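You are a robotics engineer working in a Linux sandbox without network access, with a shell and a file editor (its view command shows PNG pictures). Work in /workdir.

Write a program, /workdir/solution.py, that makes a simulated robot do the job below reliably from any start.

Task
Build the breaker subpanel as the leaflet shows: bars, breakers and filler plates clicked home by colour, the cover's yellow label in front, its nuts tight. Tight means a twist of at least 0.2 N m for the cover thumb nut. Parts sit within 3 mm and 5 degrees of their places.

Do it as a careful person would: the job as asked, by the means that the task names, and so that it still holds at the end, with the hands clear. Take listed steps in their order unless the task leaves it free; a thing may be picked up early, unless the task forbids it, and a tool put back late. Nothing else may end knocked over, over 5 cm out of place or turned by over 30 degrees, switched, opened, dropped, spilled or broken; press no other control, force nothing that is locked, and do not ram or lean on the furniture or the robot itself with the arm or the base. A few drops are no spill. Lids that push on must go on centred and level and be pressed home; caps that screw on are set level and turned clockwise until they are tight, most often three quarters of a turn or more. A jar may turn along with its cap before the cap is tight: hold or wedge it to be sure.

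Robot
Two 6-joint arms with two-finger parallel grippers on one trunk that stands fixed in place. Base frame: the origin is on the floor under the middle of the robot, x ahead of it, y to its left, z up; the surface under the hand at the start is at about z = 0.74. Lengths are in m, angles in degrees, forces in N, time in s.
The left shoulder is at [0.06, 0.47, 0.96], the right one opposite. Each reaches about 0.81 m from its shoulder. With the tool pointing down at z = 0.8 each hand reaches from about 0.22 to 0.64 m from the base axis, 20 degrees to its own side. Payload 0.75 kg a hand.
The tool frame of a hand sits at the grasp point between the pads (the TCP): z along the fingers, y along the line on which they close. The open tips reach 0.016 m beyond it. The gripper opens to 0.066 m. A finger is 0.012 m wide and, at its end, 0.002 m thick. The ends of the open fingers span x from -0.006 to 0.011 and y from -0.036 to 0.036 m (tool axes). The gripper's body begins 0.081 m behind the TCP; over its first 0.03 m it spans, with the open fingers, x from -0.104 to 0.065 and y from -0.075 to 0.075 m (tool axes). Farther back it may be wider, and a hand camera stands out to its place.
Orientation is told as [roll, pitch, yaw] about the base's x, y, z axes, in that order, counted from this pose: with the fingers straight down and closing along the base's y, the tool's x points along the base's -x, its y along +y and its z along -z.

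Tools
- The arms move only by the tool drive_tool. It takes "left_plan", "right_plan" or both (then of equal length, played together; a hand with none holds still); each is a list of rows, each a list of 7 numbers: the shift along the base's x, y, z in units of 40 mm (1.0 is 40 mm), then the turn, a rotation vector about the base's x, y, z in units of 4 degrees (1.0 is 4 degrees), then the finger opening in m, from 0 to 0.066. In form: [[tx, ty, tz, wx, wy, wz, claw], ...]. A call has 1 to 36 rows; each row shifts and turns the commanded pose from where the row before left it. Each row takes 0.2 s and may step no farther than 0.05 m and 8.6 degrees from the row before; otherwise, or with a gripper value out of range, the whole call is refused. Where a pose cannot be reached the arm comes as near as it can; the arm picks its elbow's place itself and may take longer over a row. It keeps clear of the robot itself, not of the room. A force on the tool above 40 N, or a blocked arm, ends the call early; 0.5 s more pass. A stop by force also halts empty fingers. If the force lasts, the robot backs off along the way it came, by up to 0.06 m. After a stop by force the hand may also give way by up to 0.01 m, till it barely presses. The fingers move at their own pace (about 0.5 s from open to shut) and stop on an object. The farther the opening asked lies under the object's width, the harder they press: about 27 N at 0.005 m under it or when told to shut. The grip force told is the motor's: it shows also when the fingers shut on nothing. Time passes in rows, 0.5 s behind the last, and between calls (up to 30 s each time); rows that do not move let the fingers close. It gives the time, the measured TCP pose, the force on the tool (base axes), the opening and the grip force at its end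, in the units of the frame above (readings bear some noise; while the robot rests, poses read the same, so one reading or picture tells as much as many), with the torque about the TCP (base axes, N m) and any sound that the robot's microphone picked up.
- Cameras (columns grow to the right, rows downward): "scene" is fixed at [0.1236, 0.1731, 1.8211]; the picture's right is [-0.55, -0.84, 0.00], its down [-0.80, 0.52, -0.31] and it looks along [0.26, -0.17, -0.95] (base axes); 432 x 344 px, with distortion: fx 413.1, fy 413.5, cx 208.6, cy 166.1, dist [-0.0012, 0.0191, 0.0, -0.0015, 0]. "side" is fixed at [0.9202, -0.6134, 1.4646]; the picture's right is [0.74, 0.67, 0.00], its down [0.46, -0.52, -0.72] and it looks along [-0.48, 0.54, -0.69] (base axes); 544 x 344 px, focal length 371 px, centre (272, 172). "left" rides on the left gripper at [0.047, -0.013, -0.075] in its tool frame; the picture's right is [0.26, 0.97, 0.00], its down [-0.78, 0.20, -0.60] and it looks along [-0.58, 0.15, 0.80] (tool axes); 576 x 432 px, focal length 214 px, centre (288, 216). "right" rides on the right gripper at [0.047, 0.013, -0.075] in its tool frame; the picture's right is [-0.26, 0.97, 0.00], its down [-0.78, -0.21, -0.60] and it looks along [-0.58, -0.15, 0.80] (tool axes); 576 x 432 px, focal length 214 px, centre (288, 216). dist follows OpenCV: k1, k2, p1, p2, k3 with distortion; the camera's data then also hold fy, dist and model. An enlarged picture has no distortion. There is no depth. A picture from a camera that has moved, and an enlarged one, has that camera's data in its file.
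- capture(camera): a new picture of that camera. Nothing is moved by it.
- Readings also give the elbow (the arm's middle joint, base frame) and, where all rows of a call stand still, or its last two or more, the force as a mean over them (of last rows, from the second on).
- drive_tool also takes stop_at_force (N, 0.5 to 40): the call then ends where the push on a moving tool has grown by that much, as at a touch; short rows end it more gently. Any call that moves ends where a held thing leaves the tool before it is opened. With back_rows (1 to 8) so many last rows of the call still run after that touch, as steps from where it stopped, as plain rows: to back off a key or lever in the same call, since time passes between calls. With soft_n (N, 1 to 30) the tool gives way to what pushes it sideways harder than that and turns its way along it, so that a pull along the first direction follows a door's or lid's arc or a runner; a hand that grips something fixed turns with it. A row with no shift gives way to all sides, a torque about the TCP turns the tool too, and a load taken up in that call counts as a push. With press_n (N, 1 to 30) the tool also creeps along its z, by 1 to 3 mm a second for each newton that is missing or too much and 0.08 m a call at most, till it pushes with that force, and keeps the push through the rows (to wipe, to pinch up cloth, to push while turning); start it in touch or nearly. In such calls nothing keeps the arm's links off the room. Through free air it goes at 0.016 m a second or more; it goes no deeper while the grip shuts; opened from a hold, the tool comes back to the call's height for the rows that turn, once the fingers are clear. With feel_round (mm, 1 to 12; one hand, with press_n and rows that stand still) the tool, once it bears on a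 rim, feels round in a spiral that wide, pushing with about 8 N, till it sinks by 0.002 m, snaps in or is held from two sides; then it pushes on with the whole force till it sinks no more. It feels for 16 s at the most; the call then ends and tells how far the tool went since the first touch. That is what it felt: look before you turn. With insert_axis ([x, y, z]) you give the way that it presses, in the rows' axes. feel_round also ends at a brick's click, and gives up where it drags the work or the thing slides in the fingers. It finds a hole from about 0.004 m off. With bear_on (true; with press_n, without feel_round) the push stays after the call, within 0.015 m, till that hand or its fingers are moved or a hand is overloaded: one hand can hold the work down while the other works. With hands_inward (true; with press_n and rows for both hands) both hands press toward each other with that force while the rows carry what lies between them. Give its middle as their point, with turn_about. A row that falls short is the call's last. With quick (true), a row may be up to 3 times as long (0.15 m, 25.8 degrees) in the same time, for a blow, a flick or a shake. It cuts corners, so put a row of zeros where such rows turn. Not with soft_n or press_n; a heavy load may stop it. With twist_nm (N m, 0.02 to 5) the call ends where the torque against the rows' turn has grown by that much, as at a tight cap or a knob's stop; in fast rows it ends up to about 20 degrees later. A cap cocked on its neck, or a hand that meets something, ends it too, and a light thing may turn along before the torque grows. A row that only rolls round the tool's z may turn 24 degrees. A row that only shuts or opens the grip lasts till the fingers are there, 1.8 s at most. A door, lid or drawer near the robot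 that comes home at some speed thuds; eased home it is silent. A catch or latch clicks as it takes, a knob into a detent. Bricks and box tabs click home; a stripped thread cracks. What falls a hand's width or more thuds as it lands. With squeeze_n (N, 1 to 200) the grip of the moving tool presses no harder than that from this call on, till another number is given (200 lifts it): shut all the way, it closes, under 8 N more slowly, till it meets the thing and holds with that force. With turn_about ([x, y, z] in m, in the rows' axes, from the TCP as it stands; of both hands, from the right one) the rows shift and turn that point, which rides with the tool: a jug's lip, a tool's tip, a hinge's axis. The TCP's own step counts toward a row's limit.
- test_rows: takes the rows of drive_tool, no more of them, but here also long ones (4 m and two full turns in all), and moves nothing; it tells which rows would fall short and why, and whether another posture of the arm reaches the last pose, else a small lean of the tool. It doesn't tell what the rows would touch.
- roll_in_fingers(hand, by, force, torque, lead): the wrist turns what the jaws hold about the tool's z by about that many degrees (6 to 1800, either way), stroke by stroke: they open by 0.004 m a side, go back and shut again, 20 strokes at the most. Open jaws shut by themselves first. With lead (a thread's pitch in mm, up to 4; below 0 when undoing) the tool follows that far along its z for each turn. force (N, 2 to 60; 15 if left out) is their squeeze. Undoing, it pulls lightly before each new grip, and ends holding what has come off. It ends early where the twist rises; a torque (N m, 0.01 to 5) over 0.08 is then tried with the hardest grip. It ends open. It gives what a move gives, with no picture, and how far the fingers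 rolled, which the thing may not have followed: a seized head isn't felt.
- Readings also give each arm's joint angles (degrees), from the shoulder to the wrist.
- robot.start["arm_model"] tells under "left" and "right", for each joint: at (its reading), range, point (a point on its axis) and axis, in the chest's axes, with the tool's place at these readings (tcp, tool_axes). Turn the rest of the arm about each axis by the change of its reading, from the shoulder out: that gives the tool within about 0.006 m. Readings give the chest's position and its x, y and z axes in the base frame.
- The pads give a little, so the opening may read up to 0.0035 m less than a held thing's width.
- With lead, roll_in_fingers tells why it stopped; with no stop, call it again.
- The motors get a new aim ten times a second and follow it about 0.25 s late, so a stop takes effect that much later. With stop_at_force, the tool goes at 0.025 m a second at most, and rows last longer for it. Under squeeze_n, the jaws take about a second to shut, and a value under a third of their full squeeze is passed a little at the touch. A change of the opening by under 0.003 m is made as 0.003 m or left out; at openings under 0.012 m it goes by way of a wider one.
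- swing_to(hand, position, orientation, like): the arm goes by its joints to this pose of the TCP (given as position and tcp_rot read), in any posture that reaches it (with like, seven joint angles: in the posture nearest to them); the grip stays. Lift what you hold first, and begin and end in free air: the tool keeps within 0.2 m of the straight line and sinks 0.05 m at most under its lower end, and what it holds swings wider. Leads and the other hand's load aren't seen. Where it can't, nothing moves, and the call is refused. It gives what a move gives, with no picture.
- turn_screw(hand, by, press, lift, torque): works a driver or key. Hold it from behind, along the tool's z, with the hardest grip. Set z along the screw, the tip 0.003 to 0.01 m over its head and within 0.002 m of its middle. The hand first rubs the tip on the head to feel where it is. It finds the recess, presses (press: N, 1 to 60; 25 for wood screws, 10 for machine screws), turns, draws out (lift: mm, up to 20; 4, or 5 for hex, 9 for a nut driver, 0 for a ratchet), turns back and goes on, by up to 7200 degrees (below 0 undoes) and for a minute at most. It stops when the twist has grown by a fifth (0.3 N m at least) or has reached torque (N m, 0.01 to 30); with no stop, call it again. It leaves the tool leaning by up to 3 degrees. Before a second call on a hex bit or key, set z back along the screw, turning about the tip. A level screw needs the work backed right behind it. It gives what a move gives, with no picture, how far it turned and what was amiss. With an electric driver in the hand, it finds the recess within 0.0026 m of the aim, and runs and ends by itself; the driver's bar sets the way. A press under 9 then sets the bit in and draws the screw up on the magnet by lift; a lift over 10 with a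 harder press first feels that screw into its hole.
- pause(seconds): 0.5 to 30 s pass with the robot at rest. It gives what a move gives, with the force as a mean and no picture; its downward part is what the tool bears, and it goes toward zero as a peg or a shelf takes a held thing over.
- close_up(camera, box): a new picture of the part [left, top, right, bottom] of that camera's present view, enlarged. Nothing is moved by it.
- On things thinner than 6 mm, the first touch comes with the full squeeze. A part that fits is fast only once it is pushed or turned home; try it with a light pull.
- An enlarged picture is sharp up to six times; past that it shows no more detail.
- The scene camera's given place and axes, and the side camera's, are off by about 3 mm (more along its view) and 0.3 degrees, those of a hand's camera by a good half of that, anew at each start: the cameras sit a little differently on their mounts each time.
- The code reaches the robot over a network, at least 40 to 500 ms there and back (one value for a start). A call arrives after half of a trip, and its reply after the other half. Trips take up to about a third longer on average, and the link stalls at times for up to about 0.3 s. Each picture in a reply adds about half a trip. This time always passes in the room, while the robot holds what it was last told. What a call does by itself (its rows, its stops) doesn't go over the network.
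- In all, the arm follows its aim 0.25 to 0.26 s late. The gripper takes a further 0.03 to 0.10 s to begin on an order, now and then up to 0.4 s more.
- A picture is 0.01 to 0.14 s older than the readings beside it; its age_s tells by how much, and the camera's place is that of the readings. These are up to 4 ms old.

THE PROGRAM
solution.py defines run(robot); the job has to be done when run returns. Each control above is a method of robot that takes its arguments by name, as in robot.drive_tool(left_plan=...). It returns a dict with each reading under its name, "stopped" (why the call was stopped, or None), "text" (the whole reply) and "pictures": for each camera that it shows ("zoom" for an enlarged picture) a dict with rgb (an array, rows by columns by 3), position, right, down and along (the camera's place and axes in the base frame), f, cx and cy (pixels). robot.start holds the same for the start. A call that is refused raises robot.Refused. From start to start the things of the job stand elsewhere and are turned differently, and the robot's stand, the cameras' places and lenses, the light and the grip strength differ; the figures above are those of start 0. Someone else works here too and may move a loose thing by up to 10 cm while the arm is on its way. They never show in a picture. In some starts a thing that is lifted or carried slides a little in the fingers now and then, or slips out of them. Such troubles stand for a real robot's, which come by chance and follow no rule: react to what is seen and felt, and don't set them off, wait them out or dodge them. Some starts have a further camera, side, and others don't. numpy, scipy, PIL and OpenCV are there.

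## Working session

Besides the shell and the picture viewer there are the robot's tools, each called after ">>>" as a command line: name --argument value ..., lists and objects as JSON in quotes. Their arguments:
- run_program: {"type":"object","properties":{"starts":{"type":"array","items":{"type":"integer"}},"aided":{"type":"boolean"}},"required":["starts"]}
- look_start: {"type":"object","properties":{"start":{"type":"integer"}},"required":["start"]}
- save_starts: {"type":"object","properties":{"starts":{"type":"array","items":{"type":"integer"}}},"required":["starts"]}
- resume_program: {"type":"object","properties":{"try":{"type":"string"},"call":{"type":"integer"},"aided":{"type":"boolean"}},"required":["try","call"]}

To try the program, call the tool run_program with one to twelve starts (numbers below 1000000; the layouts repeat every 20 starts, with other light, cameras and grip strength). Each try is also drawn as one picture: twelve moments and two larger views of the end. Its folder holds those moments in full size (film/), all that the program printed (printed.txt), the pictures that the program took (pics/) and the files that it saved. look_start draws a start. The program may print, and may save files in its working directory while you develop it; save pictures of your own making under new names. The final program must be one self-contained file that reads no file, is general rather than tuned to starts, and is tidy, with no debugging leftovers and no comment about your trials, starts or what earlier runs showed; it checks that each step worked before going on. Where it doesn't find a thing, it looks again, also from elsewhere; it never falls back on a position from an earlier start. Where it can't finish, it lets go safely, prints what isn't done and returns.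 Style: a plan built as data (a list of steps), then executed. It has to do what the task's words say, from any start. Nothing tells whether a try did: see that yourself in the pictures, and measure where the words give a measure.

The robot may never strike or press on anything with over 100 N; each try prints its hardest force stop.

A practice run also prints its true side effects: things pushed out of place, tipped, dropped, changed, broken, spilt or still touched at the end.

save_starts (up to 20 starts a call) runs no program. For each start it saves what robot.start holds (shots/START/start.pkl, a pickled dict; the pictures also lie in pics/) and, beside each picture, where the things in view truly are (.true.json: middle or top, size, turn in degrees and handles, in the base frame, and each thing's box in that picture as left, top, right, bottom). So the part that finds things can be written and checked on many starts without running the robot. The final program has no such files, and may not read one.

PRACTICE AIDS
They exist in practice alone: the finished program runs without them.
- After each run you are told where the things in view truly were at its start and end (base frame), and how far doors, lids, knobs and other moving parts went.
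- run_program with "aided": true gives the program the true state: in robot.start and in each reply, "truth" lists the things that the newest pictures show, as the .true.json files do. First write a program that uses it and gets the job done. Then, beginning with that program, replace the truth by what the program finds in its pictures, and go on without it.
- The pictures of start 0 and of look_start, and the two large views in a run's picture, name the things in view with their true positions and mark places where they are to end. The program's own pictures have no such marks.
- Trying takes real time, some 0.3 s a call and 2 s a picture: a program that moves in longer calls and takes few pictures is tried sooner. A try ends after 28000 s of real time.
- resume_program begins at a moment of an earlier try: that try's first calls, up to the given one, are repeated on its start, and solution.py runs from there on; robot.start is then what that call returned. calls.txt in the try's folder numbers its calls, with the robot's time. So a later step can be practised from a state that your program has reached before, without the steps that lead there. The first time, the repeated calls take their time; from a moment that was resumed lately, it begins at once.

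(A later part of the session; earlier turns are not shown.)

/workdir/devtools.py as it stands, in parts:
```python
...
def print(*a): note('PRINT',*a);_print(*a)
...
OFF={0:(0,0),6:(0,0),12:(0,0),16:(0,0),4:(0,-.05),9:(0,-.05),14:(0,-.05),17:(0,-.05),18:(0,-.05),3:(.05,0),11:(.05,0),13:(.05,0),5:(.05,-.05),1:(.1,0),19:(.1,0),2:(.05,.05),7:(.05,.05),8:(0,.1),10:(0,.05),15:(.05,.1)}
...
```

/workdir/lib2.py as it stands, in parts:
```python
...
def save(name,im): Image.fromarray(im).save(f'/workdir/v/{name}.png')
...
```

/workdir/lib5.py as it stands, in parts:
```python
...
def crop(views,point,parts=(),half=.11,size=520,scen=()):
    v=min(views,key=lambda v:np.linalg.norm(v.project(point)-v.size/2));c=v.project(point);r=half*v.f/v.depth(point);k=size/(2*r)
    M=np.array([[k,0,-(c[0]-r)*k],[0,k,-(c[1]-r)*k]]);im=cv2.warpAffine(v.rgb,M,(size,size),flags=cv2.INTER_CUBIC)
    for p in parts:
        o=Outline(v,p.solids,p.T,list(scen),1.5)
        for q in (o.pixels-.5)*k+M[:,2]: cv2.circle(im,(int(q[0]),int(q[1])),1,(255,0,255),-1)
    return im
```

>>> run_program --starts '[300,301,302,303,304,305,306,307,308,309,310,311]'

```text
start 300: the program ran to its end; ended at 2085 s after 1050 calls; force stops 0; side effects: none; picture: runs/031_start300/film.png
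truly, at the start (base frame, m): panel cover middle [0.485, -0.315, 0.773], turned -90.0 degrees; twenty amp breaker middle [0.448, 0.25, 0.786], turned -90.0 degrees; twenty amp breaker middle [0.56, 0.31, 0.786], turned -90.0 degrees; thirty amp breaker middle [0.336, 0.37, 0.786], turned -90.0 degrees; fifteen amp breaker middle [0.56, 0.19, 0.786], turned -90.0 degrees; fifteen amp breaker middle [0.56, 0.37, 0.786], turned -90.0 degrees; twenty amp breaker middle [0.345, 0.318, 0.764], turned 35.0 degrees; fifteen amp breaker middle [0.448, 0.31, 0.786], turned -90.0 degrees; thirty amp breaker middle [0.56, 0.25, 0.786], turned -90.0 degrees; twenty amp breaker middle [0.448, 0.37, 0.786], turned -90.0 degrees; fifteen amp breaker middle [0.448, 0.19, 0.786], turned -90.0 degrees; main breaker middle [0.328, 0.214, 0.778], turned 38.0 degrees; neutral bar middle [0.32, 0.105, 0.76], turned 0.0 degrees; ground bar middle [0.326, -0.021, 0.758], turned 27.0 degrees; cover thumb nut middle [0.317, -0.155, 0.759], turned -90.0 degrees; cover thumb nut middle [0.317, -0.213, 0.759], turned -90.0 degrees
truly, at the end (base frame, m): panel cover middle [0.489, 0.006, 0.815], turned -90.0 degrees; twenty amp breaker middle [0.446, 0.059, 0.799], turned -89.0 degrees; twenty amp breaker middle [0.532, 0.032, 0.799], turned -89.0 degrees; thirty amp breaker middle [0.532, -0.02, 0.799], turned 91.0 degrees; fifteen amp breaker middle [0.446, 0.032, 0.799], turned -90.0 degrees; fifteen amp breaker middle [0.446, 0.085, 0.799], turned -90.0 degrees; twenty amp breaker middle [0.446, -0.02, 0.799], turned -90.0 degrees; fifteen amp breaker middle [0.446, -0.046, 0.799], turned 90.0 degrees; thirty amp breaker middle [0.446, 0.006, 0.799], turned -90.0 degrees; twenty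 amp breaker middle [0.532, 0.006, 0.799], turned 91.0 degrees; fifteen amp breaker middle [0.532, -0.046, 0.798], turned 89.0 degrees; main breaker middle [0.532, 0.072, 0.799], turned 89.0 degrees; neutral bar middle [0.489, 0.127, 0.786], turned 90.0 degrees; ground bar middle [0.489, -0.115, 0.786], turned 90.0 degrees; cover thumb nut middle [0.4, 0.14, 0.815], turned -75.0 degrees; cover thumb nut middle [0.578, -0.128, 0.815], turned -163.0 degrees
yellow main: it is not as it seemed
silver nut: the fingers do not get to it

start 301: the program ran to its end; ended at 2675 s after 1352 calls; force stops 0; side effects: none; picture: runs/031_start301/film.png
truly, at the start (base frame, m): panel cover middle [0.585, -0.315, 0.773], turned -90.0 degrees; twenty amp breaker middle [0.548, 0.25, 0.786], turned -90.0 degrees; twenty amp breaker middle [0.66, 0.31, 0.786], turned -90.0 degrees; thirty amp breaker middle [0.436, 0.37, 0.786], turned -90.0 degrees; fifteen amp breaker middle [0.66, 0.19, 0.786], turned -90.0 degrees; fifteen amp breaker middle [0.66, 0.37, 0.786], turned -90.0 degrees; twenty amp breaker middle [0.429, 0.308, 0.764], turned 19.0 degrees; fifteen amp breaker middle [0.548, 0.31, 0.786], turned -90.0 degrees; thirty amp breaker middle [0.66, 0.25, 0.786], turned -90.0 degrees; twenty amp breaker middle [0.548, 0.37, 0.786], turned -90.0 degrees; fifteen amp breaker middle [0.548, 0.19, 0.786], turned -90.0 degrees; main breaker middle [0.436, 0.232, 0.786], turned -90.0 degrees; neutral bar middle [0.437, 0.1, 0.758], turned 27.0 degrees; ground bar middle [0.42, -0.04, 0.76], turned 0.0 degrees; cover thumb nut middle [0.417, -0.155, 0.759], turned -90.0 degrees; cover thumb nut middle [0.417, -0.213, 0.759], turned -90.0 degrees
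truly, at the end (base frame, m): panel cover middle [0.588, 0.004, 0.815], turned -90.0 degrees; twenty amp breaker middle [0.632, 0.032, 0.799], turned -89.0 degrees; twenty amp breaker middle [0.546, 0.058, 0.799], turned -89.0 degrees; thirty amp breaker middle [0.546, 0.005, 0.799], turned 91.0 degrees; fifteen amp breaker middle [0.632, -0.047, 0.799], turned -90.0 degrees; fifteen amp breaker middle [0.546, 0.084, 0.799], turned -90.0 degrees; twenty amp breaker middle [0.546, -0.021, 0.799], turned -89.0 degrees; fifteen amp breaker middle [0.546, 0.031, 0.799], turned -88.0 degrees; thirty amp breaker middle [0.632, -0.021, 0.799], turned -90.0 degrees; twenty amp breaker middle [0.632, 0.006, 0.799], turned -90.0 degrees; fifteen amp breaker middle [0.546, -0.047, 0.799], turned 90.0 degrees; main breaker middle [0.632, 0.071, 0.799], turned -89.0 degrees; neutral bar middle [0.588, 0.126, 0.786], turned -89.0 degrees; ground bar middle [0.59, -0.116, 0.786], turned -90.0 degrees; cover thumb nut middle [0.499, 0.139, 0.815], turned -1.0 degrees; cover thumb nut middle [0.679, -0.128, 0.815], turned -3.0 degrees
white bar: it is not as it seemed
blue breaker: it has slipped out
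blue breaker: it has slipped out
silver nut: it does not go in

start 302: the program ran to its end; ended at 2146 s after 996 calls; force stops 0; side effects: none; picture: runs/031_start302/film.png
truly, at the start (base frame, m): panel cover middle [0.535, -0.265, 0.773], turned -90.0 degrees; twenty amp breaker middle [0.498, 0.3, 0.786], turned -90.0 degrees; twenty amp breaker middle [0.61, 0.36, 0.786], turned -90.0 degrees; thirty amp breaker middle [0.386, 0.42, 0.786], turned -90.0 degrees; fifteen amp breaker middle [0.61, 0.24, 0.786], turned -90.0 degrees; fifteen amp breaker middle [0.61, 0.42, 0.786], turned -90.0 degrees; twenty amp breaker middle [0.386, 0.36, 0.786], turned -90.0 degrees; fifteen amp breaker middle [0.498, 0.36, 0.786], turned -90.0 degrees; thirty amp breaker middle [0.592, 0.288, 0.764], turned 33.0 degrees; twenty amp breaker middle [0.498, 0.42, 0.786], turned -90.0 degrees; fifteen amp breaker middle [0.498, 0.24, 0.786], turned -90.0 degrees; main breaker middle [0.399, 0.267, 0.778], turned 13.0 degrees; neutral bar middle [0.37, 0.155, 0.76], turned 0.0 degrees; ground bar middle [0.37, 0.01, 0.76], turned 0.0 degrees; cover thumb nut middle [0.367, -0.105, 0.759], turned -90.0 degrees; cover thumb nut middle [0.363, -0.151, 0.759], turned -59.0 degrees
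truly, at the end (base frame, m): panel cover middle [0.54, 0.056, 0.815], turned -90.0 degrees; twenty amp breaker middle [0.496, 0.03, 0.799], turned -91.0 degrees; twenty amp breaker middle [0.583, 0.081, 0.799], turned -90.0 degrees; thirty amp breaker middle [0.582, 0.029, 0.799], turned 90.0 degrees; fifteen amp breaker middle [0.496, 0.004, 0.799], turned -91.0 degrees; fifteen amp breaker middle [0.498, 0.135, 0.799], turned -90.0 degrees; twenty amp breaker middle [0.583, 0.055, 0.799], turned 90.0 degrees; fifteen amp breaker middle [0.497, 0.082, 0.799], turned -90.0 degrees; thirty amp breaker middle [0.497, 0.056, 0.799], turned -90.0 degrees; twenty amp breaker middle [0.497, 0.108, 0.799], turned -91.0 degrees; fifteen amp breaker middle [0.582, 0.003, 0.799], turned -90.0 degrees; main breaker middle [0.583, 0.12, 0.799], turned 88.0 degrees; neutral bar middle [0.541, 0.176, 0.786], turned 89.0 degrees; ground bar middle [0.538, -0.066, 0.786], turned -91.0 degrees; cover thumb nut middle [0.452, 0.191, 0.815], turned -62.0 degrees; cover thumb nut middle [0.449, -0.077, 0.815], turned -86.0 degrees

start 303: the program ran to its end; ended at 2250 s after 1164 calls; force stops 0; side effects: none; picture: runs/031_start303/film.png
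truly, at the start (base frame, m): panel cover middle [0.535, -0.315, 0.773], turned -90.0 degrees; twenty amp breaker middle [0.498, 0.25, 0.786], turned -90.0 degrees; twenty amp breaker middle [0.61, 0.31, 0.786], turned -90.0 degrees; thirty amp breaker middle [0.386, 0.37, 0.786], turned -90.0 degrees; fifteen amp breaker middle [0.61, 0.19, 0.786], turned -90.0 degrees; fifteen amp breaker middle [0.61, 0.37, 0.786], turned -90.0 degrees; twenty amp breaker middle [0.386, 0.31, 0.786], turned -90.0 degrees; fifteen amp breaker middle [0.498, 0.31, 0.786], turned -90.0 degrees; thirty amp breaker middle [0.61, 0.25, 0.786], turned -90.0 degrees; twenty amp breaker middle [0.498, 0.37, 0.786], turned -90.0 degrees; fifteen amp breaker middle [0.498, 0.19, 0.786], turned -90.0 degrees; main breaker middle [0.386, 0.232, 0.786], turned -90.0 degrees; neutral bar middle [0.37, 0.105, 0.76], turned 0.0 degrees; ground bar middle [0.37, -0.04, 0.76], turned 0.0 degrees; cover thumb nut middle [0.367, -0.155, 0.759], turned -90.0 degrees; cover thumb nut middle [0.367, -0.213, 0.759], turned -90.0 degrees
truly, at the end (base frame, m): panel cover middle [0.538, 0.006, 0.815], turned -90.0 degrees; twenty amp breaker middle [0.582, 0.006, 0.799], turned -89.0 degrees; twenty amp breaker middle [0.496, 0.058, 0.799], turned -89.0 degrees; thirty amp breaker middle [0.496, 0.006, 0.799], turned 91.0 degrees; fifteen amp breaker middle [0.496, -0.046, 0.799], turned 90.0 degrees; fifteen amp breaker middle [0.496, 0.085, 0.799], turned -89.0 degrees; twenty amp breaker middle [0.582, 0.033, 0.799], turned 92.0 degrees; fifteen amp breaker middle [0.496, 0.032, 0.799], turned 91.0 degrees; thirty amp breaker middle [0.582, -0.02, 0.799], turned -90.0 degrees; twenty amp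 breaker middle [0.496, -0.02, 0.799], turned 90.0 degrees; fifteen amp breaker middle [0.582, -0.046, 0.799], turned -91.0 degrees; main breaker middle [0.582, 0.072, 0.799], turned -89.0 degrees; neutral bar middle [0.539, 0.127, 0.786], turned 91.0 degrees; cover thumb nut middle [0.451, -0.128, 0.815], turned -102.0 degrees; cover thumb nut middle [0.45, 0.14, 0.815], turned 30.0 degrees; cover thumb nut middle [0.629, -0.127, 0.815], turned 149.0 degrees
yellow main: it has slipped out
blue breaker: it has slipped out
blue breaker: it has slipped out
silver nut: it has slipped out
silver nut: it is not as it seemed
silver nut: it has slipped out

start 304: the program ran to its end; ended at 2211 s after 1055 calls; force stops 0; side effects: none; picture: runs/031_start304/film.png
truly, at the start (base frame, m): panel cover middle [0.485, -0.365, 0.773], turned -90.0 degrees; twenty amp breaker middle [0.448, 0.2, 0.786], turned -90.0 degrees; twenty amp breaker middle [0.56, 0.26, 0.786], turned -90.0 degrees; thirty amp breaker middle [0.336, 0.32, 0.786], turned -90.0 degrees; fifteen amp breaker middle [0.56, 0.14, 0.786], turned -90.0 degrees; fifteen amp breaker middle [0.56, 0.32, 0.786], turned -90.0 degrees; twenty amp breaker middle [0.336, 0.26, 0.786], turned -90.0 degrees; fifteen amp breaker middle [0.448, 0.26, 0.786], turned -90.0 degrees; thirty amp breaker middle [0.542, 0.195, 0.764], turned 19.0 degrees; twenty amp breaker middle [0.448, 0.32, 0.786], turned -90.0 degrees; fifteen amp breaker middle [0.448, 0.14, 0.786], turned -90.0 degrees; main breaker middle [0.348, 0.198, 0.778], turned 34.0 degrees; neutral bar middle [0.32, 0.055, 0.76], turned 0.0 degrees; ground bar middle [0.32, -0.09, 0.76], turned 0.0 degrees; cover thumb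 nut middle [0.317, -0.205, 0.759], turned -90.0 degrees; cover thumb nut middle [0.317, -0.263, 0.759], turned -90.0 degrees
truly, at the end (base frame, m): panel cover middle [0.492, -0.045, 0.815], turned -90.0 degrees; twenty amp breaker middle [0.535, -0.046, 0.799], turned 90.0 degrees; twenty amp breaker middle [0.449, 0.007, 0.799], turned -91.0 degrees; thirty amp breaker middle [0.534, -0.072, 0.799], turned 90.0 degrees; fifteen amp breaker middle [0.449, -0.019, 0.799], turned -91.0 degrees; fifteen amp breaker middle [0.449, 0.033, 0.799], turned -90.0 degrees; twenty amp breaker middle [0.535, -0.02, 0.799], turned 90.0 degrees; fifteen amp breaker middle [0.448, -0.098, 0.799], turned 90.0 degrees; thirty amp breaker middle [0.449, -0.045, 0.799], turned -90.0 degrees; twenty amp breaker middle [0.448, -0.072, 0.799], turned 89.0 degrees; fifteen amp breaker middle [0.534, -0.098, 0.799], turned 89.0 degrees; main breaker middle [0.535, 0.019, 0.799], turned 88.0 degrees; neutral bar middle [0.493, 0.075, 0.786], turned 89.0 degrees; ground bar middle [0.491, -0.167, 0.786], turned -90.0 degrees; cover thumb nut middle [0.404, 0.089, 0.815], turned 178.0 degrees; cover thumb nut middle [0.58, -0.18, 0.815], turned -122.0 degrees

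start 305: the program ran to its end; ended at 2698 s after 1221 calls; force stops 0; side effects: none; picture: runs/031_start305/film.png
truly, at the start (base frame, m): panel cover middle [0.535, -0.365, 0.773], turned -90.0 degrees; twenty amp breaker middle [0.498, 0.2, 0.786], turned -90.0 degrees; twenty amp breaker middle [0.61, 0.26, 0.786], turned -90.0 degrees; thirty amp breaker middle [0.368, 0.329, 0.764], turned 78.0 degrees; fifteen amp breaker middle [0.61, 0.14, 0.786], turned -90.0 degrees; fifteen amp breaker middle [0.61, 0.32, 0.786], turned -90.0 degrees; twenty amp breaker middle [0.386, 0.26, 0.786], turned -90.0 degrees; fifteen amp breaker middle [0.498, 0.26, 0.786], turned -90.0 degrees; thirty amp breaker middle [0.61, 0.2, 0.786], turned -90.0 degrees; twenty amp breaker middle [0.498, 0.32, 0.786], turned -90.0 degrees; fifteen amp breaker middle [0.498, 0.14, 0.786], turned -90.0 degrees; main breaker middle [0.37, 0.191, 0.778], turned 38.0 degrees; neutral bar middle [0.354, 0.054, 0.758], turned 145.0 degrees; ground bar middle [0.385, -0.081, 0.758], turned 29.0 degrees; cover thumb nut middle [0.367, -0.205, 0.759], turned -90.0 degrees; cover thumb nut middle [0.367, -0.263, 0.759], turned -90.0 degrees
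truly, at the end (base frame, m): panel cover middle [0.539, -0.045, 0.815], turned -90.0 degrees; twenty amp breaker middle [0.583, -0.019, 0.799], turned -90.0 degrees; twenty amp breaker middle [0.497, 0.007, 0.799], turned -90.0 degrees; thirty amp breaker middle [0.497, -0.045, 0.799], turned 90.0 degrees; fifteen amp breaker middle [0.497, -0.019, 0.799], turned -89.0 degrees; fifteen amp breaker middle [0.497, 0.033, 0.799], turned -90.0 degrees; twenty amp breaker middle [0.583, -0.045, 0.799], turned 89.0 degrees; fifteen amp breaker middle [0.498, -0.098, 0.799], turned 90.0 degrees; thirty amp breaker middle [0.583, -0.071, 0.799], turned 89.0 degrees; twenty amp breaker middle [0.497, -0.071, 0.799], turned -90.0 degrees; fifteen amp breaker middle [0.584, -0.097, 0.799], turned 89.0 degrees; main breaker middle [0.583, 0.021, 0.799], turned 91.0 degrees; neutral bar middle [0.54, 0.076, 0.786], turned -89.0 degrees; ground bar middle [0.541, -0.166, 0.786], turned 90.0 degrees; cover thumb nut middle [0.451, 0.089, 0.815], turned -178.0 degrees; cover thumb nut middle [0.63, -0.179, 0.815], turned 164.0 degrees
blue breaker: it has slipped out
green breaker: it has slipped out

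start 306: the program ran to its end; ended at 2207 s after 962 calls; force stops 0; side effects: none; picture: runs/031_start306/film.png
truly, at the start (base frame, m): panel cover middle [0.485, -0.315, 0.773], turned -90.0 degrees; twenty amp breaker middle [0.448, 0.25, 0.786], turned -90.0 degrees; twenty amp breaker middle [0.56, 0.31, 0.786], turned -90.0 degrees; thirty amp breaker middle [0.336, 0.37, 0.786], turned -90.0 degrees; fifteen amp breaker middle [0.56, 0.19, 0.786], turned -90.0 degrees; fifteen amp breaker middle [0.556, 0.381, 0.764], turned 75.0 degrees; twenty amp breaker middle [0.336, 0.31, 0.786], turned -90.0 degrees; fifteen amp breaker middle [0.448, 0.31, 0.786], turned -90.0 degrees; thirty amp breaker middle [0.56, 0.25, 0.786], turned -90.0 degrees; twenty amp breaker middle [0.448, 0.37, 0.786], turned -90.0 degrees; fifteen amp breaker middle [0.448, 0.19, 0.786], turned -90.0 degrees; main breaker middle [0.336, 0.232, 0.786], turned -90.0 degrees; neutral bar middle [0.32, 0.105, 0.76], turned 0.0 degrees; ground bar middle [0.317, -0.016, 0.758], turned 84.0 degrees; cover thumb nut middle [0.303, -0.142, 0.759], turned -8.0 degrees; cover thumb nut middle [0.3, -0.208, 0.759], turned -99.0 degrees
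truly, at the end (base frame, m): panel cover middle [0.492, 0.004, 0.815], turned -90.0 degrees; twenty amp breaker middle [0.449, 0.056, 0.799], turned -90.0 degrees; twenty amp breaker middle [0.535, 0.03, 0.799], turned -89.0 degrees; thirty amp breaker middle [0.535, -0.022, 0.799], turned 90.0 degrees; fifteen amp breaker middle [0.449, 0.03, 0.799], turned -89.0 degrees; fifteen amp breaker middle [0.449, -0.048, 0.799], turned 90.0 degrees; twenty amp breaker middle [0.449, -0.022, 0.799], turned -90.0 degrees; fifteen amp breaker middle [0.449, 0.083, 0.799], turned -90.0 degrees; thirty amp breaker middle [0.449, 0.004, 0.799], turned -89.0 degrees; twenty amp breaker middle [0.535, 0.004, 0.799], turned 90.0 degrees; fifteen amp breaker middle [0.535, -0.048, 0.799], turned 90.0 degrees; main breaker middle [0.535, 0.069, 0.799], turned 90.0 degrees; neutral bar middle [0.492, 0.125, 0.786], turned 90.0 degrees; ground bar middle [0.492, -0.117, 0.786], turned 90.0 degrees; cover thumb nut middle [0.403, 0.138, 0.815], turned 38.0 degrees; cover thumb nut middle [0.581, -0.13, 0.815], turned -175.0 degrees

start 307: the program ran to its end; ended at 2152 s after 1115 calls; force stops 0; side effects: none; picture: runs/031_start307/film.png
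truly, at the start (base frame, m): panel cover middle [0.535, -0.265, 0.773], turned -90.0 degrees; twenty amp breaker middle [0.498, 0.3, 0.786], turned -90.0 degrees; twenty amp breaker middle [0.61, 0.36, 0.786], turned -90.0 degrees; thirty amp breaker middle [0.386, 0.42, 0.786], turned -90.0 degrees; fifteen amp breaker middle [0.61, 0.24, 0.786], turned -90.0 degrees; fifteen amp breaker middle [0.61, 0.42, 0.786], turned -90.0 degrees; twenty amp breaker middle [0.386, 0.36, 0.786], turned -90.0 degrees; fifteen amp breaker middle [0.498, 0.36, 0.786], turned -90.0 degrees; thirty amp breaker middle [0.61, 0.3, 0.786], turned -90.0 degrees; twenty amp breaker middle [0.498, 0.42, 0.786], turned -90.0 degrees; fifteen amp breaker middle [0.498, 0.24, 0.786], turned -90.0 degrees; main breaker middle [0.386, 0.282, 0.786], turned -90.0 degrees; neutral bar middle [0.359, 0.187, 0.758], turned 57.0 degrees; ground bar middle [0.356, 0.082, 0.758], turned -177.0 degrees; cover thumb nut middle [0.367, -0.105, 0.759], turned -90.0 degrees; cover thumb nut middle [0.353, -0.157, 0.759], turned 53.0 degrees
truly, at the end (base frame, m): panel cover middle [0.54, 0.055, 0.815], turned -91.0 degrees; twenty amp breaker middle [0.497, 0.03, 0.799], turned -92.0 degrees; twenty amp breaker middle [0.584, 0.081, 0.799], turned -89.0 degrees; thirty amp breaker middle [0.583, 0.029, 0.799], turned 90.0 degrees; fifteen amp breaker middle [0.497, 0.003, 0.799], turned -90.0 degrees; fifteen amp breaker middle [0.499, 0.135, 0.799], turned -90.0 degrees; twenty amp breaker middle [0.584, 0.055, 0.799], turned 91.0 degrees; fifteen amp breaker middle [0.498, 0.082, 0.799], turned -90.0 degrees; thirty amp breaker middle [0.498, 0.056, 0.799], turned -90.0 degrees; twenty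 amp breaker middle [0.498, 0.108, 0.799], turned -91.0 degrees; fifteen amp breaker middle [0.583, 0.002, 0.799], turned -90.0 degrees; main breaker middle [0.584, 0.12, 0.799], turned -89.0 degrees; neutral bar middle [0.542, 0.176, 0.786], turned -91.0 degrees; ground bar middle [0.539, -0.066, 0.786], turned 89.0 degrees; cover thumb nut middle [0.453, 0.191, 0.815], turned -57.0 degrees; cover thumb nut middle [0.45, -0.077, 0.815], turned 21.0 degrees
silver nut: it is not as it seemed

start 308: the program ran to its end; ended at 2096 s after 969 calls; force stops 0; side effects: none; picture: runs/031_start308/film.png
truly, at the start (base frame, m): panel cover middle [0.485, -0.215, 0.773], turned -90.0 degrees; twenty amp breaker middle [0.448, 0.35, 0.786], turned -90.0 degrees; twenty amp breaker middle [0.56, 0.41, 0.786], turned -90.0 degrees; thirty amp breaker middle [0.336, 0.47, 0.786], turned -90.0 degrees; fifteen amp breaker middle [0.56, 0.29, 0.786], turned -90.0 degrees; fifteen amp breaker middle [0.56, 0.47, 0.786], turned -90.0 degrees; twenty amp breaker middle [0.336, 0.41, 0.786], turned -90.0 degrees; fifteen amp breaker middle [0.448, 0.41, 0.786], turned -90.0 degrees; thirty amp breaker middle [0.548, 0.35, 0.764], turned 38.0 degrees; twenty amp breaker middle [0.448, 0.47, 0.786], turned -90.0 degrees; fifteen amp breaker middle [0.448, 0.29, 0.786], turned -90.0 degrees; main breaker middle [0.336, 0.332, 0.786], turned -90.0 degrees; neutral bar middle [0.32, 0.205, 0.76], turned 0.0 degrees; ground bar middle [0.32, 0.06, 0.76], turned 0.0 degrees; cover thumb nut middle [0.317, -0.055, 0.759], turned -90.0 degrees; cover thumb nut middle [0.3, -0.107, 0.759], turned 140.0 degrees
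truly, at the end (base frame, m): panel cover middle [0.489, 0.104, 0.815], turned -90.0 degrees; twenty amp breaker middle [0.447, 0.078, 0.799], turned -90.0 degrees; twenty amp breaker middle [0.533, 0.104, 0.799], turned -90.0 degrees; thirty amp breaker middle [0.533, 0.078, 0.799], turned 91.0 degrees; fifteen amp breaker middle [0.533, 0.052, 0.799], turned -90.0 degrees; fifteen amp breaker middle [0.448, 0.183, 0.799], turned -90.0 degrees; twenty amp breaker middle [0.448, 0.157, 0.799], turned -90.0 degrees; fifteen amp breaker middle [0.447, 0.13, 0.799], turned -90.0 degrees; thirty amp breaker middle [0.447, 0.104, 0.799], turned 90.0 degrees; twenty amp breaker middle [0.533, 0.13, 0.799], turned -90.0 degrees; fifteen amp breaker middle [0.447, 0.052, 0.799], turned -89.0 degrees; main breaker middle [0.534, 0.17, 0.799], turned -90.0 degrees; neutral bar middle [0.491, 0.225, 0.786], turned 90.0 degrees; ground bar middle [0.49, -0.017, 0.786], turned -90.0 degrees; cover thumb nut middle [0.401, -0.03, 0.815], turned -119.0 degrees; cover thumb nut middle [0.402, 0.238, 0.815], turned 170.0 degrees
orange filler: it is not as it seemed

start 309: the program ran to its end; ended at 2276 s after 1066 calls; force stops 0; side effects: none; picture: runs/031_start309/film.png
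truly, at the start (base frame, m): panel cover middle [0.485, -0.365, 0.773], turned -90.0 degrees; twenty amp breaker middle [0.448, 0.2, 0.786], turned -90.0 degrees; twenty amp breaker middle [0.56, 0.26, 0.786], turned -90.0 degrees; thirty amp breaker middle [0.336, 0.32, 0.786], turned -90.0 degrees; fifteen amp breaker middle [0.56, 0.14, 0.786], turned -90.0 degrees; fifteen amp breaker middle [0.56, 0.32, 0.786], turned -90.0 degrees; twenty amp breaker middle [0.336, 0.26, 0.786], turned -90.0 degrees; fifteen amp breaker middle [0.448, 0.26, 0.786], turned -90.0 degrees; thirty amp breaker middle [0.56, 0.2, 0.786], turned -90.0 degrees; twenty amp breaker middle [0.442, 0.331, 0.764], turned 33.0 degrees; fifteen amp breaker middle [0.448, 0.14, 0.786], turned -90.0 degrees; main breaker middle [0.357, 0.174, 0.778], turned 13.0 degrees; neutral bar middle [0.32, 0.055, 0.76], turned 0.0 degrees; ground bar middle [0.32, -0.09, 0.76], turned 0.0 degrees; cover thumb nut middle [0.317, -0.205, 0.759], turned -90.0 degrees; cover thumb nut middle [0.317, -0.263, 0.759], turned -90.0 degrees
truly, at the end (base frame, m): panel cover middle [0.488, -0.044, 0.815], turned -90.0 degrees; twenty amp breaker middle [0.532, -0.043, 0.799], turned 90.0 degrees; twenty amp breaker middle [0.446, 0.009, 0.799], turned -90.0 degrees; thirty amp breaker middle [0.446, -0.044, 0.799], turned 90.0 degrees; fifteen amp breaker middle [0.446, -0.017, 0.799], turned -90.0 degrees; fifteen amp breaker middle [0.446, 0.035, 0.799], turned -90.0 degrees; twenty amp breaker middle [0.532, -0.017, 0.799], turned 91.0 degrees; fifteen amp breaker middle [0.446, -0.096, 0.799], turned 90.0 degrees; thirty amp breaker middle [0.532, -0.069, 0.799], turned 90.0 degrees; twenty amp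 breaker middle [0.446, -0.07, 0.799], turned -89.0 degrees; fifteen amp breaker middle [0.532, -0.096, 0.799], turned 90.0 degrees; main breaker middle [0.532, 0.022, 0.799], turned 89.0 degrees; neutral bar middle [0.489, 0.078, 0.786], turned 90.0 degrees; cover thumb nut middle [0.399, 0.09, 0.815], turned -8.0 degrees; cover thumb nut middle [0.579, -0.177, 0.815], turned -147.0 degrees; cover thumb nut middle [0.401, -0.178, 0.815], turned -87.0 degrees
green bar: it is not as it seemed

start 310: the program ran to its end; ended at 2063 s after 1002 calls; force stops 0; side effects: none; picture: runs/031_start310/film.png
truly, at the start (base frame, m): panel cover middle [0.485, -0.265, 0.773], turned -90.0 degrees; twenty amp breaker middle [0.448, 0.3, 0.786], turned -90.0 degrees; twenty amp breaker middle [0.56, 0.36, 0.786], turned -90.0 degrees; thirty amp breaker middle [0.344, 0.428, 0.764], turned 47.0 degrees; fifteen amp breaker middle [0.56, 0.24, 0.786], turned -90.0 degrees; fifteen amp breaker middle [0.538, 0.415, 0.764], turned 35.0 degrees; twenty amp breaker middle [0.336, 0.36, 0.786], turned -90.0 degrees; fifteen amp breaker middle [0.448, 0.36, 0.786], turned -90.0 degrees; thirty amp breaker middle [0.56, 0.3, 0.786], turned -90.0 degrees; twenty amp breaker middle [0.448, 0.42, 0.786], turned -90.0 degrees; fifteen amp breaker middle [0.448, 0.24, 0.786], turned -90.0 degrees; main breaker middle [0.346, 0.289, 0.778], turned 13.0 degrees; neutral bar middle [0.32, 0.155, 0.76], turned 0.0 degrees; ground bar middle [0.32, 0.01, 0.76], turned 0.0 degrees; cover thumb nut middle [0.317, -0.105, 0.759], turned -90.0 degrees; cover thumb nut middle [0.317, -0.163, 0.759], turned -90.0 degrees
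truly, at the end (base frame, m): panel cover middle [0.49, 0.055, 0.815], turned -91.0 degrees; twenty amp breaker middle [0.447, 0.03, 0.799], turned -90.0 degrees; twenty amp breaker middle [0.533, 0.055, 0.799], turned -91.0 degrees; thirty amp breaker middle [0.447, 0.056, 0.799], turned 89.0 degrees; fifteen amp breaker middle [0.448, 0.082, 0.799], turned -90.0 degrees; fifteen amp breaker middle [0.447, 0.004, 0.799], turned 90.0 degrees; twenty amp breaker middle [0.448, 0.109, 0.799], turned -91.0 degrees; fifteen amp breaker middle [0.533, 0.003, 0.799], turned 90.0 degrees; thirty amp breaker middle [0.533, 0.029, 0.799], turned -91.0 degrees; twenty amp breaker middle [0.534, 0.081, 0.799], turned -90.0 degrees; fifteen amp breaker middle [0.448, 0.135, 0.799], turned -91.0 degrees; main breaker middle [0.534, 0.121, 0.799], turned -90.0 degrees; neutral bar middle [0.492, 0.177, 0.786], turned 89.0 degrees; ground bar middle [0.489, -0.065, 0.786], turned -91.0 degrees; cover thumb nut middle [0.403, 0.191, 0.815], turned -90.0 degrees; cover thumb nut middle [0.578, -0.079, 0.815], turned 106.0 degrees

start 311: the program ran to its end; ended at 2189 s after 1043 calls; force stops 0; side effects: none; picture: runs/031_start311/film.png
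truly, at the start (base frame, m): panel cover middle [0.535, -0.315, 0.773], turned -90.0 degrees; twenty amp breaker middle [0.498, 0.25, 0.786], turned -90.0 degrees; twenty amp breaker middle [0.61, 0.31, 0.786], turned -90.0 degrees; thirty amp breaker middle [0.386, 0.37, 0.786], turned -90.0 degrees; fifteen amp breaker middle [0.61, 0.19, 0.786], turned -90.0 degrees; fifteen amp breaker middle [0.61, 0.37, 0.786], turned -90.0 degrees; twenty amp breaker middle [0.386, 0.31, 0.786], turned -90.0 degrees; fifteen amp breaker middle [0.498, 0.31, 0.786], turned -90.0 degrees; thirty amp breaker middle [0.61, 0.25, 0.786], turned -90.0 degrees; twenty amp breaker middle [0.498, 0.37, 0.786], turned -90.0 degrees; fifteen amp breaker middle [0.498, 0.19, 0.786], turned -90.0 degrees; main breaker middle [0.386, 0.232, 0.786], turned -90.0 degrees; neutral bar middle [0.37, 0.105, 0.76], turned 0.0 degrees; ground bar middle [0.37, -0.04, 0.76], turned 0.0 degrees; cover thumb nut middle [0.367, -0.155, 0.759], turned -90.0 degrees; cover thumb nut middle [0.365, -0.201, 0.759], turned 10.0 degrees
truly, at the end (base frame, m): panel cover middle [0.541, 0.004, 0.815], turned -90.0 degrees; twenty amp breaker middle [0.585, 0.004, 0.799], turned -90.0 degrees; twenty amp breaker middle [0.499, 0.057, 0.799], turned -90.0 degrees; thirty amp breaker middle [0.499, 0.005, 0.799], turned 90.0 degrees; fifteen amp breaker middle [0.499, 0.031, 0.799], turned -90.0 degrees; fifteen amp breaker middle [0.499, 0.083, 0.799], turned -90.0 degrees; twenty amp breaker middle [0.585, 0.03, 0.799], turned 90.0 degrees; fifteen amp breaker middle [0.499, -0.048, 0.799], turned 89.0 degrees; thirty amp breaker middle [0.585, -0.022, 0.799], turned -91.0 degrees; twenty amp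 breaker middle [0.499, -0.022, 0.799], turned 90.0 degrees; fifteen amp breaker middle [0.585, -0.048, 0.799], turned 89.0 degrees; main breaker middle [0.585, 0.07, 0.799], turned 90.0 degrees; neutral bar middle [0.543, 0.125, 0.786], turned 90.0 degrees; ground bar middle [0.541, -0.117, 0.786], turned -91.0 degrees; cover thumb nut middle [0.452, -0.129, 0.815], turned -108.0 degrees; cover thumb nut middle [0.454, 0.139, 0.815], turned 127.0 degrees
silver nut: it is not as it seemed
```

```bash
cd /workdir; md5sum solution.py; ls runs/031_start300 runs/031_start300/film; ls runs/031_start300/pics | tail -5; cat runs/031_start30*/printed.txt runs/031_start31*/printed.txt | sort | uniq -c
```

```text
b2fcb8276e172cecf5bb81e599fc72f5  solution.py
runs/031_start300:
calls.txt
film
film.png
pics
printed.txt
solution.py

runs/031_start300/film:
00_0s.png
01_62s.png
02_112s.png
03_187s.png
04_295s.png
05_454s.png
06_739s.png
07_917s.png
08_1130s.png
09_1394s.png
10_1714s.png
11_2085s.png
934_left.png
937_left.json
937_left.png
940_left.json
940_left.png
      5 blue breaker: it has slipped out
      1 green bar: it is not as it seemed
      1 green breaker: it has slipped out
      1 orange filler: it is not as it seemed
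      1 silver nut: it does not go in
      2 silver nut: it has slipped out
      3 silver nut: it is not as it seemed
      1 silver nut: the fingers do not get to it
      1 white bar: it is not as it seemed
      1 yellow main: it has slipped out
      1 yellow main: it is not as it seemed
```

View /workdir/runs/031_start303/film.png

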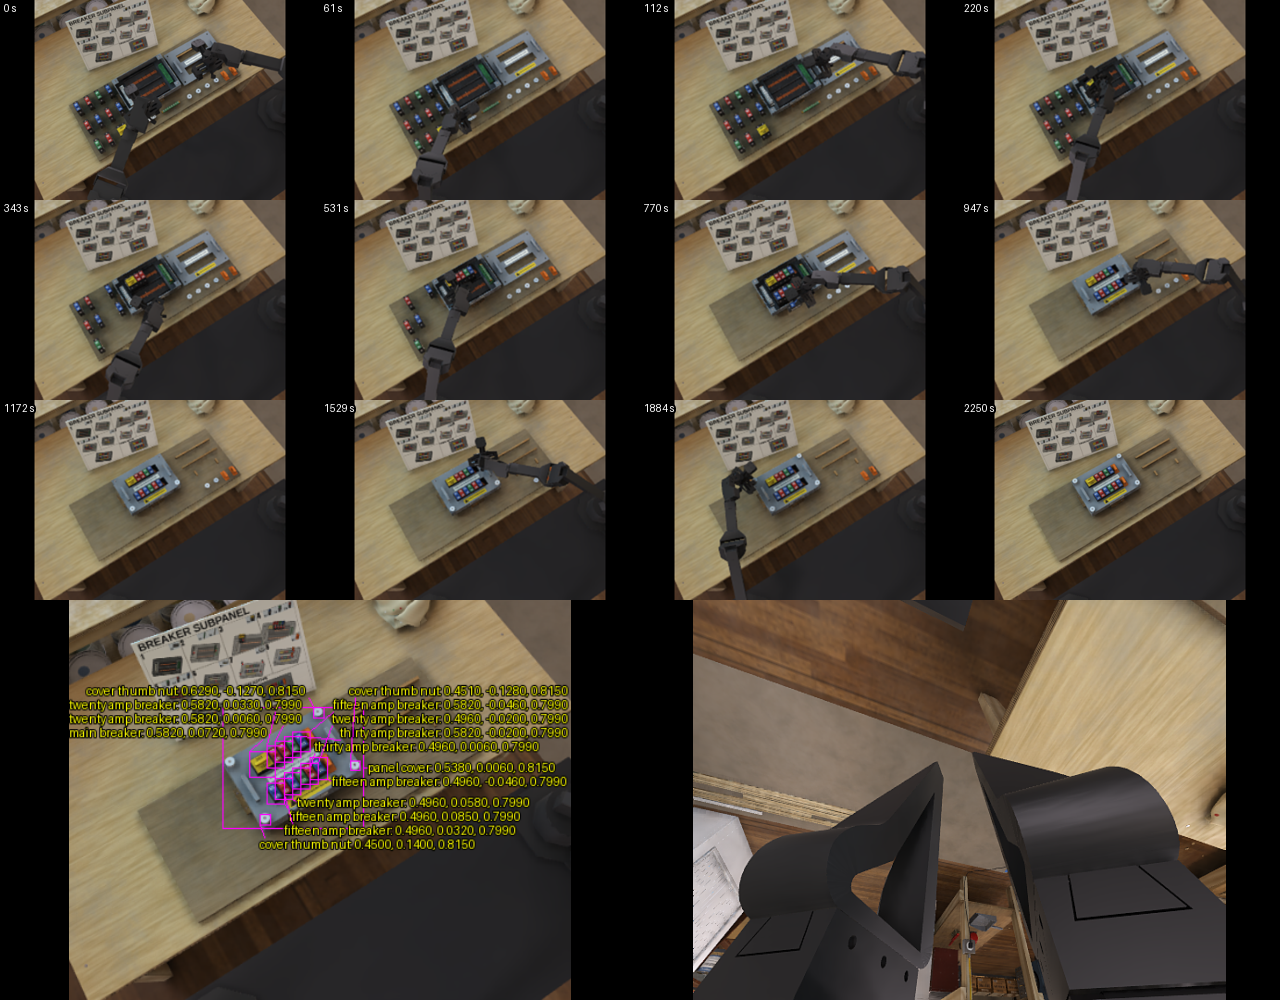

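```bash
cd /workdir; head -c 1200 runs/031_start300/calls.txt; echo; grep -c . runs/031_start300/calls.txt; grep -i -c snap runs/031_start3*/calls.txt; grep -i "torque\|twist" runs/031_start300/calls.txt | tail -3 | cut -c1-300
cat > ends.py <<'E'
import glob,sys,json,numpy as np
from PIL import Image,ImageDraw
exec([l for l in open('devtools.py') if l.startswith('OFF=')][0])
ims=[]
for d in sorted(glob.glob('runs/'+sys.argv[1])):
    im=Image.open(sorted(glob.glob(d+'/film/*.png'))[-1]).convert('RGB')
    o=OFF[int(d.split('start')[1])%20];p=np.array([.49+o[0],.005+o[1],.81])-[0.1236,0.1731,1.8211]
    R=np.array([[-0.55,-0.84,0],[-0.8,.52,-.31],[.26,-.17,-.95]])@p;s=im.size[0]/432
    u,v=(208.6+413*R[0]/R[2])*s,(166+413*R[1]/R[2])*s
    c=im.crop((int(u-85*s),int(v-75*s),int(u+85*s),int(v+75*s))).resize((425,375),Image.LANCZOS);ImageDraw.Draw(c).text((4,4),d[-3:],fill='white');ims.append(c)
W=4;M=Image.new('RGB',(425*W,375*((len(ims)+W-1)//W)))
for i,c in enumerate(ims): M.paste(c,(425*(i%W),375*(i//W)))
M.save('v/m.png');print(im.size)
E
python3 ends.py '031*'
```

```text
1 0.8 s swing_to
2 6.3 s drive_tool
3 7.1 s swing_to
4 11.9 s drive_tool
5 12.0 s capture
6 12.9 s close_up
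7 14.2 s close_up
8 14.3 s close_up
9 14.4 s close_up
10 14.5 s close_up
11 14.7 s close_up
12 14.8 s close_up
13 15.0 s close_up
14 15.1 s close_up
15 15.2 s close_up
16 15.4 s close_up
17 38.2 s swing_to
18 44.2 s drive_tool
19 44.3 s capture
20 45.8 s swing_to
21 49.0 s drive_tool
22 49.0 s capture
23 50.7 s swing_to
24 54.5 s drive_tool
25 54.6 s capture
26 56.0 s swing_to
27 60.0 s drive_tool
28 61.8 s drive_tool
29 61.9 s capture
30 64.1 s drive_tool
31 65.3 s drive_tool
32 67.3 s drive_tool
33 68.1 s swing_to
34 71.7 s drive_tool
35 73.3 s drive_tool
36 73.4 s capture
37 75.4 s drive_tool
38 76.8 s drive_tool
39 78.0 s drive_tool
40 79.2 s drive_tool
41 80.4 s drive_tool
42 81.8 s drive_tool
43 82.8 s drive_tool
44 83.8 s drive_tool
45 84.8 s drive_tool
46 85.8 s drive_tool
47 87.0 s drive_tool
48 88.6 s drive_tool
49 90.2 s drive_tool
50 92.9 s swing_to
51 98.9 s drive_tool
52 99.7 s swing_to
53 105.7 s drive_tool
54 105.8 s capture
55 107.3 s swing_to
56 110.3 s drive_tool
57 110.4 s capture
58 112.0 s swing_to
59 115.8 s drive_tool
60 115.9 s capture
61 117.3 s swin
1050
runs/031_start300/calls.txt:0
runs/031_start301/calls.txt:0
runs/031_start302/calls.txt:0
runs/031_start303/calls.txt:0
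runs/031_start304/calls.txt:0
runs/031_start305/calls.txt:0
runs/031_start306/calls.txt:0
runs/031_start307/calls.txt:0
runs/031_start308/calls.txt:0
runs/031_start309/calls.txt:0
runs/031_start310/calls.txt:0
runs/031_start311/calls.txt:0
(640, 400)
```

View /workdir/v/m.png

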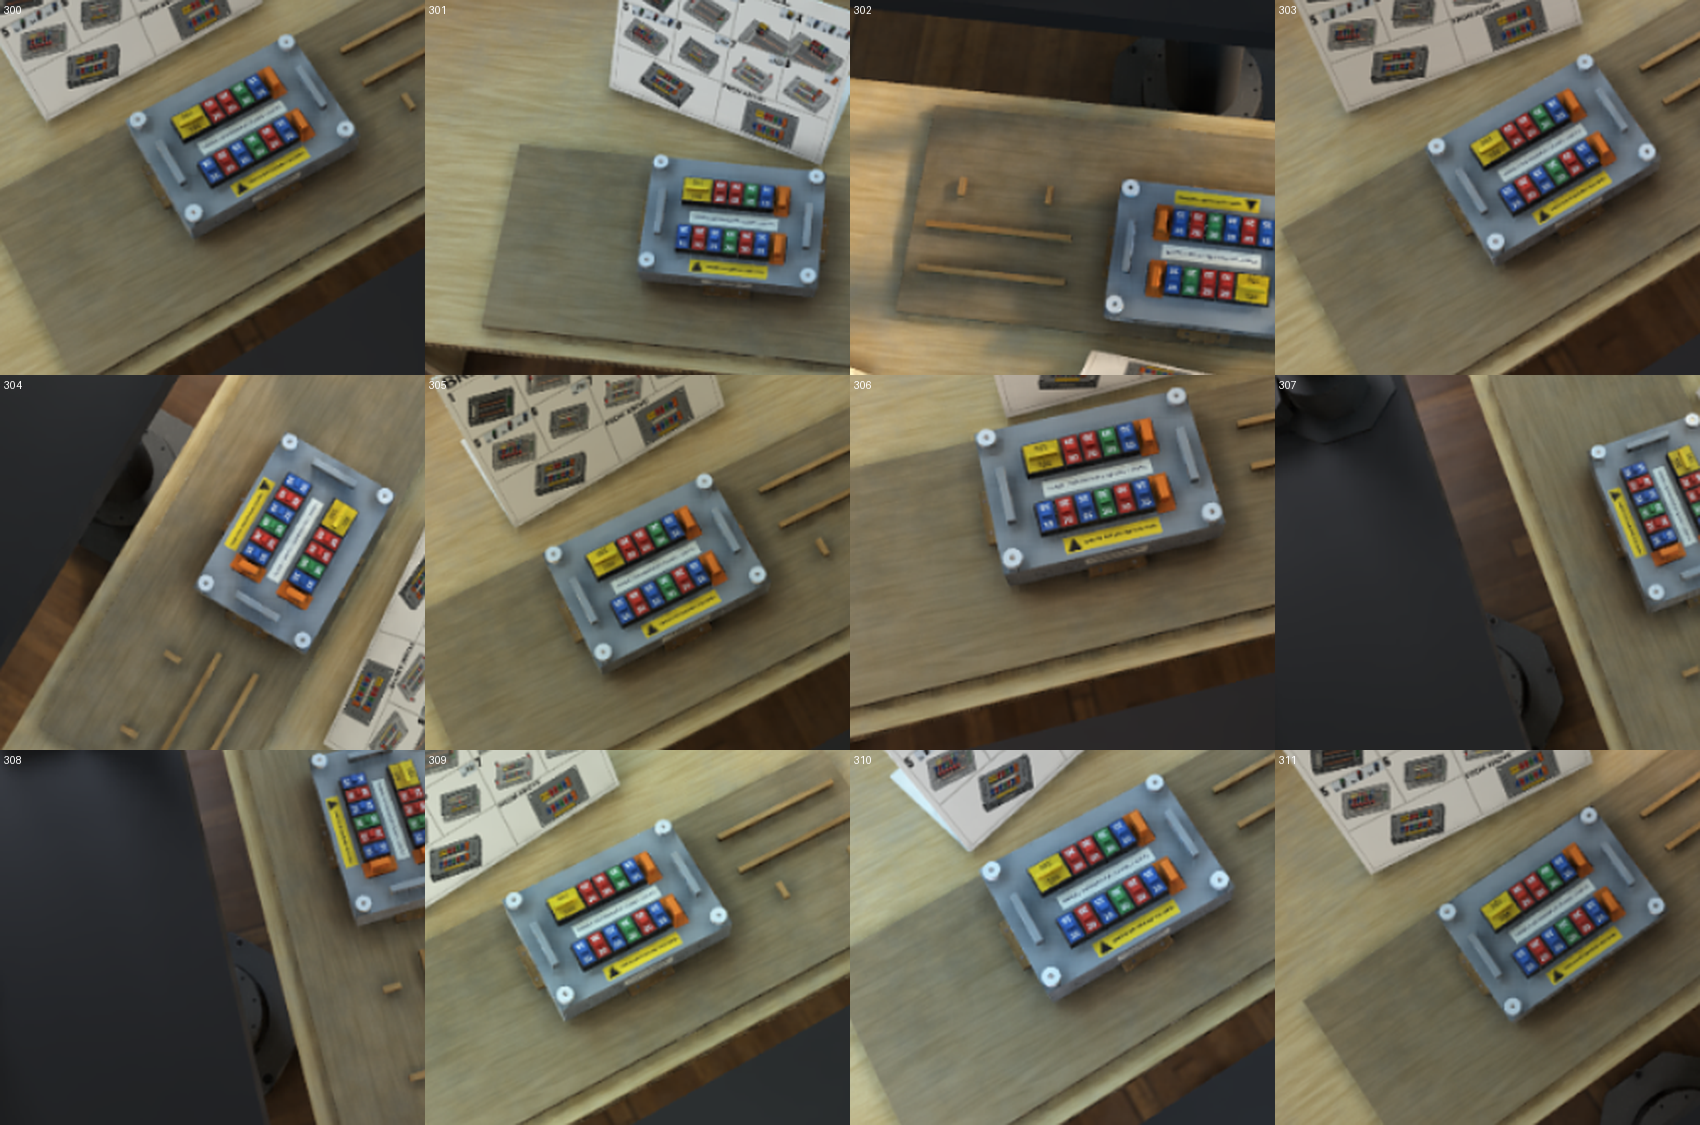

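```bash
cd /workdir; cat > ends.py <<'E'
import glob,sys,numpy as np
from PIL import Image,ImageDraw
ims=[]
for d in sorted(sum((glob.glob('runs/'+p) for p in sys.argv[1:]),[])):
    im=Image.open(sorted(glob.glob(d+'/film/*.png'))[-1]).convert('RGB');a=np.asarray(im).astype(int)
    m=(a[...,2]>a[...,0]+50)&(a[...,2]>120);v,u=np.median(np.argwhere(m),0)
    c=im.crop((int(u-102),int(v-90),int(u+102),int(v+90))).resize((425,375),Image.LANCZOS);ImageDraw.Draw(c).text((4,4),d[-3:],fill='white');ims.append(c)
W=min(4,len(ims));M=Image.new('RGB',(425*W,375*((len(ims)+W-1)//W)))
for i,c in enumerate(ims): M.paste(c,(425*(i%W),375*(i//W)))
M.save('v/m.png')
E
python3 ends.py 031_start302 031_start307 031_start308
```

```text
(no output)
```

View /workdir/v/m.png

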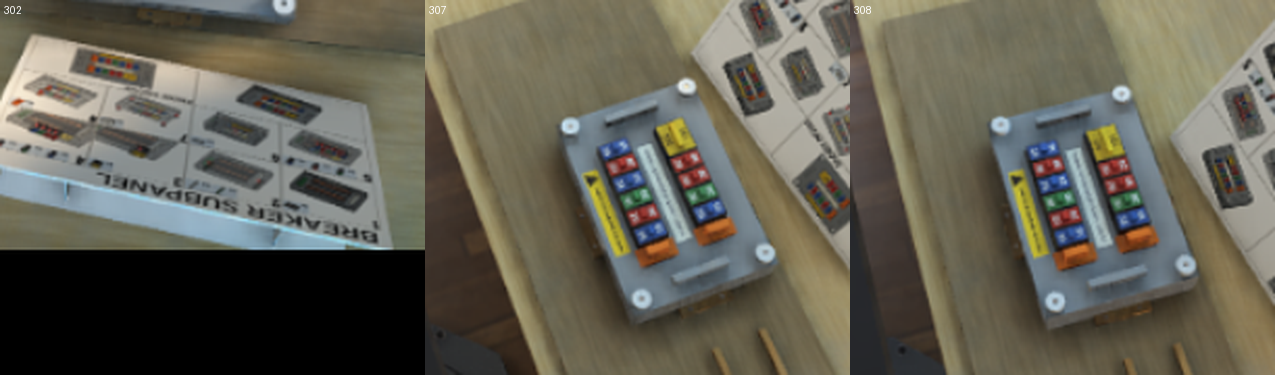

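```bash
cd /workdir; cp "$(ls runs/031_start302/film/*.png | tail -1)" v/e302.png; md5sum solution.py
```

```text
b2fcb8276e172cecf5bb81e599fc72f5  solution.py
```

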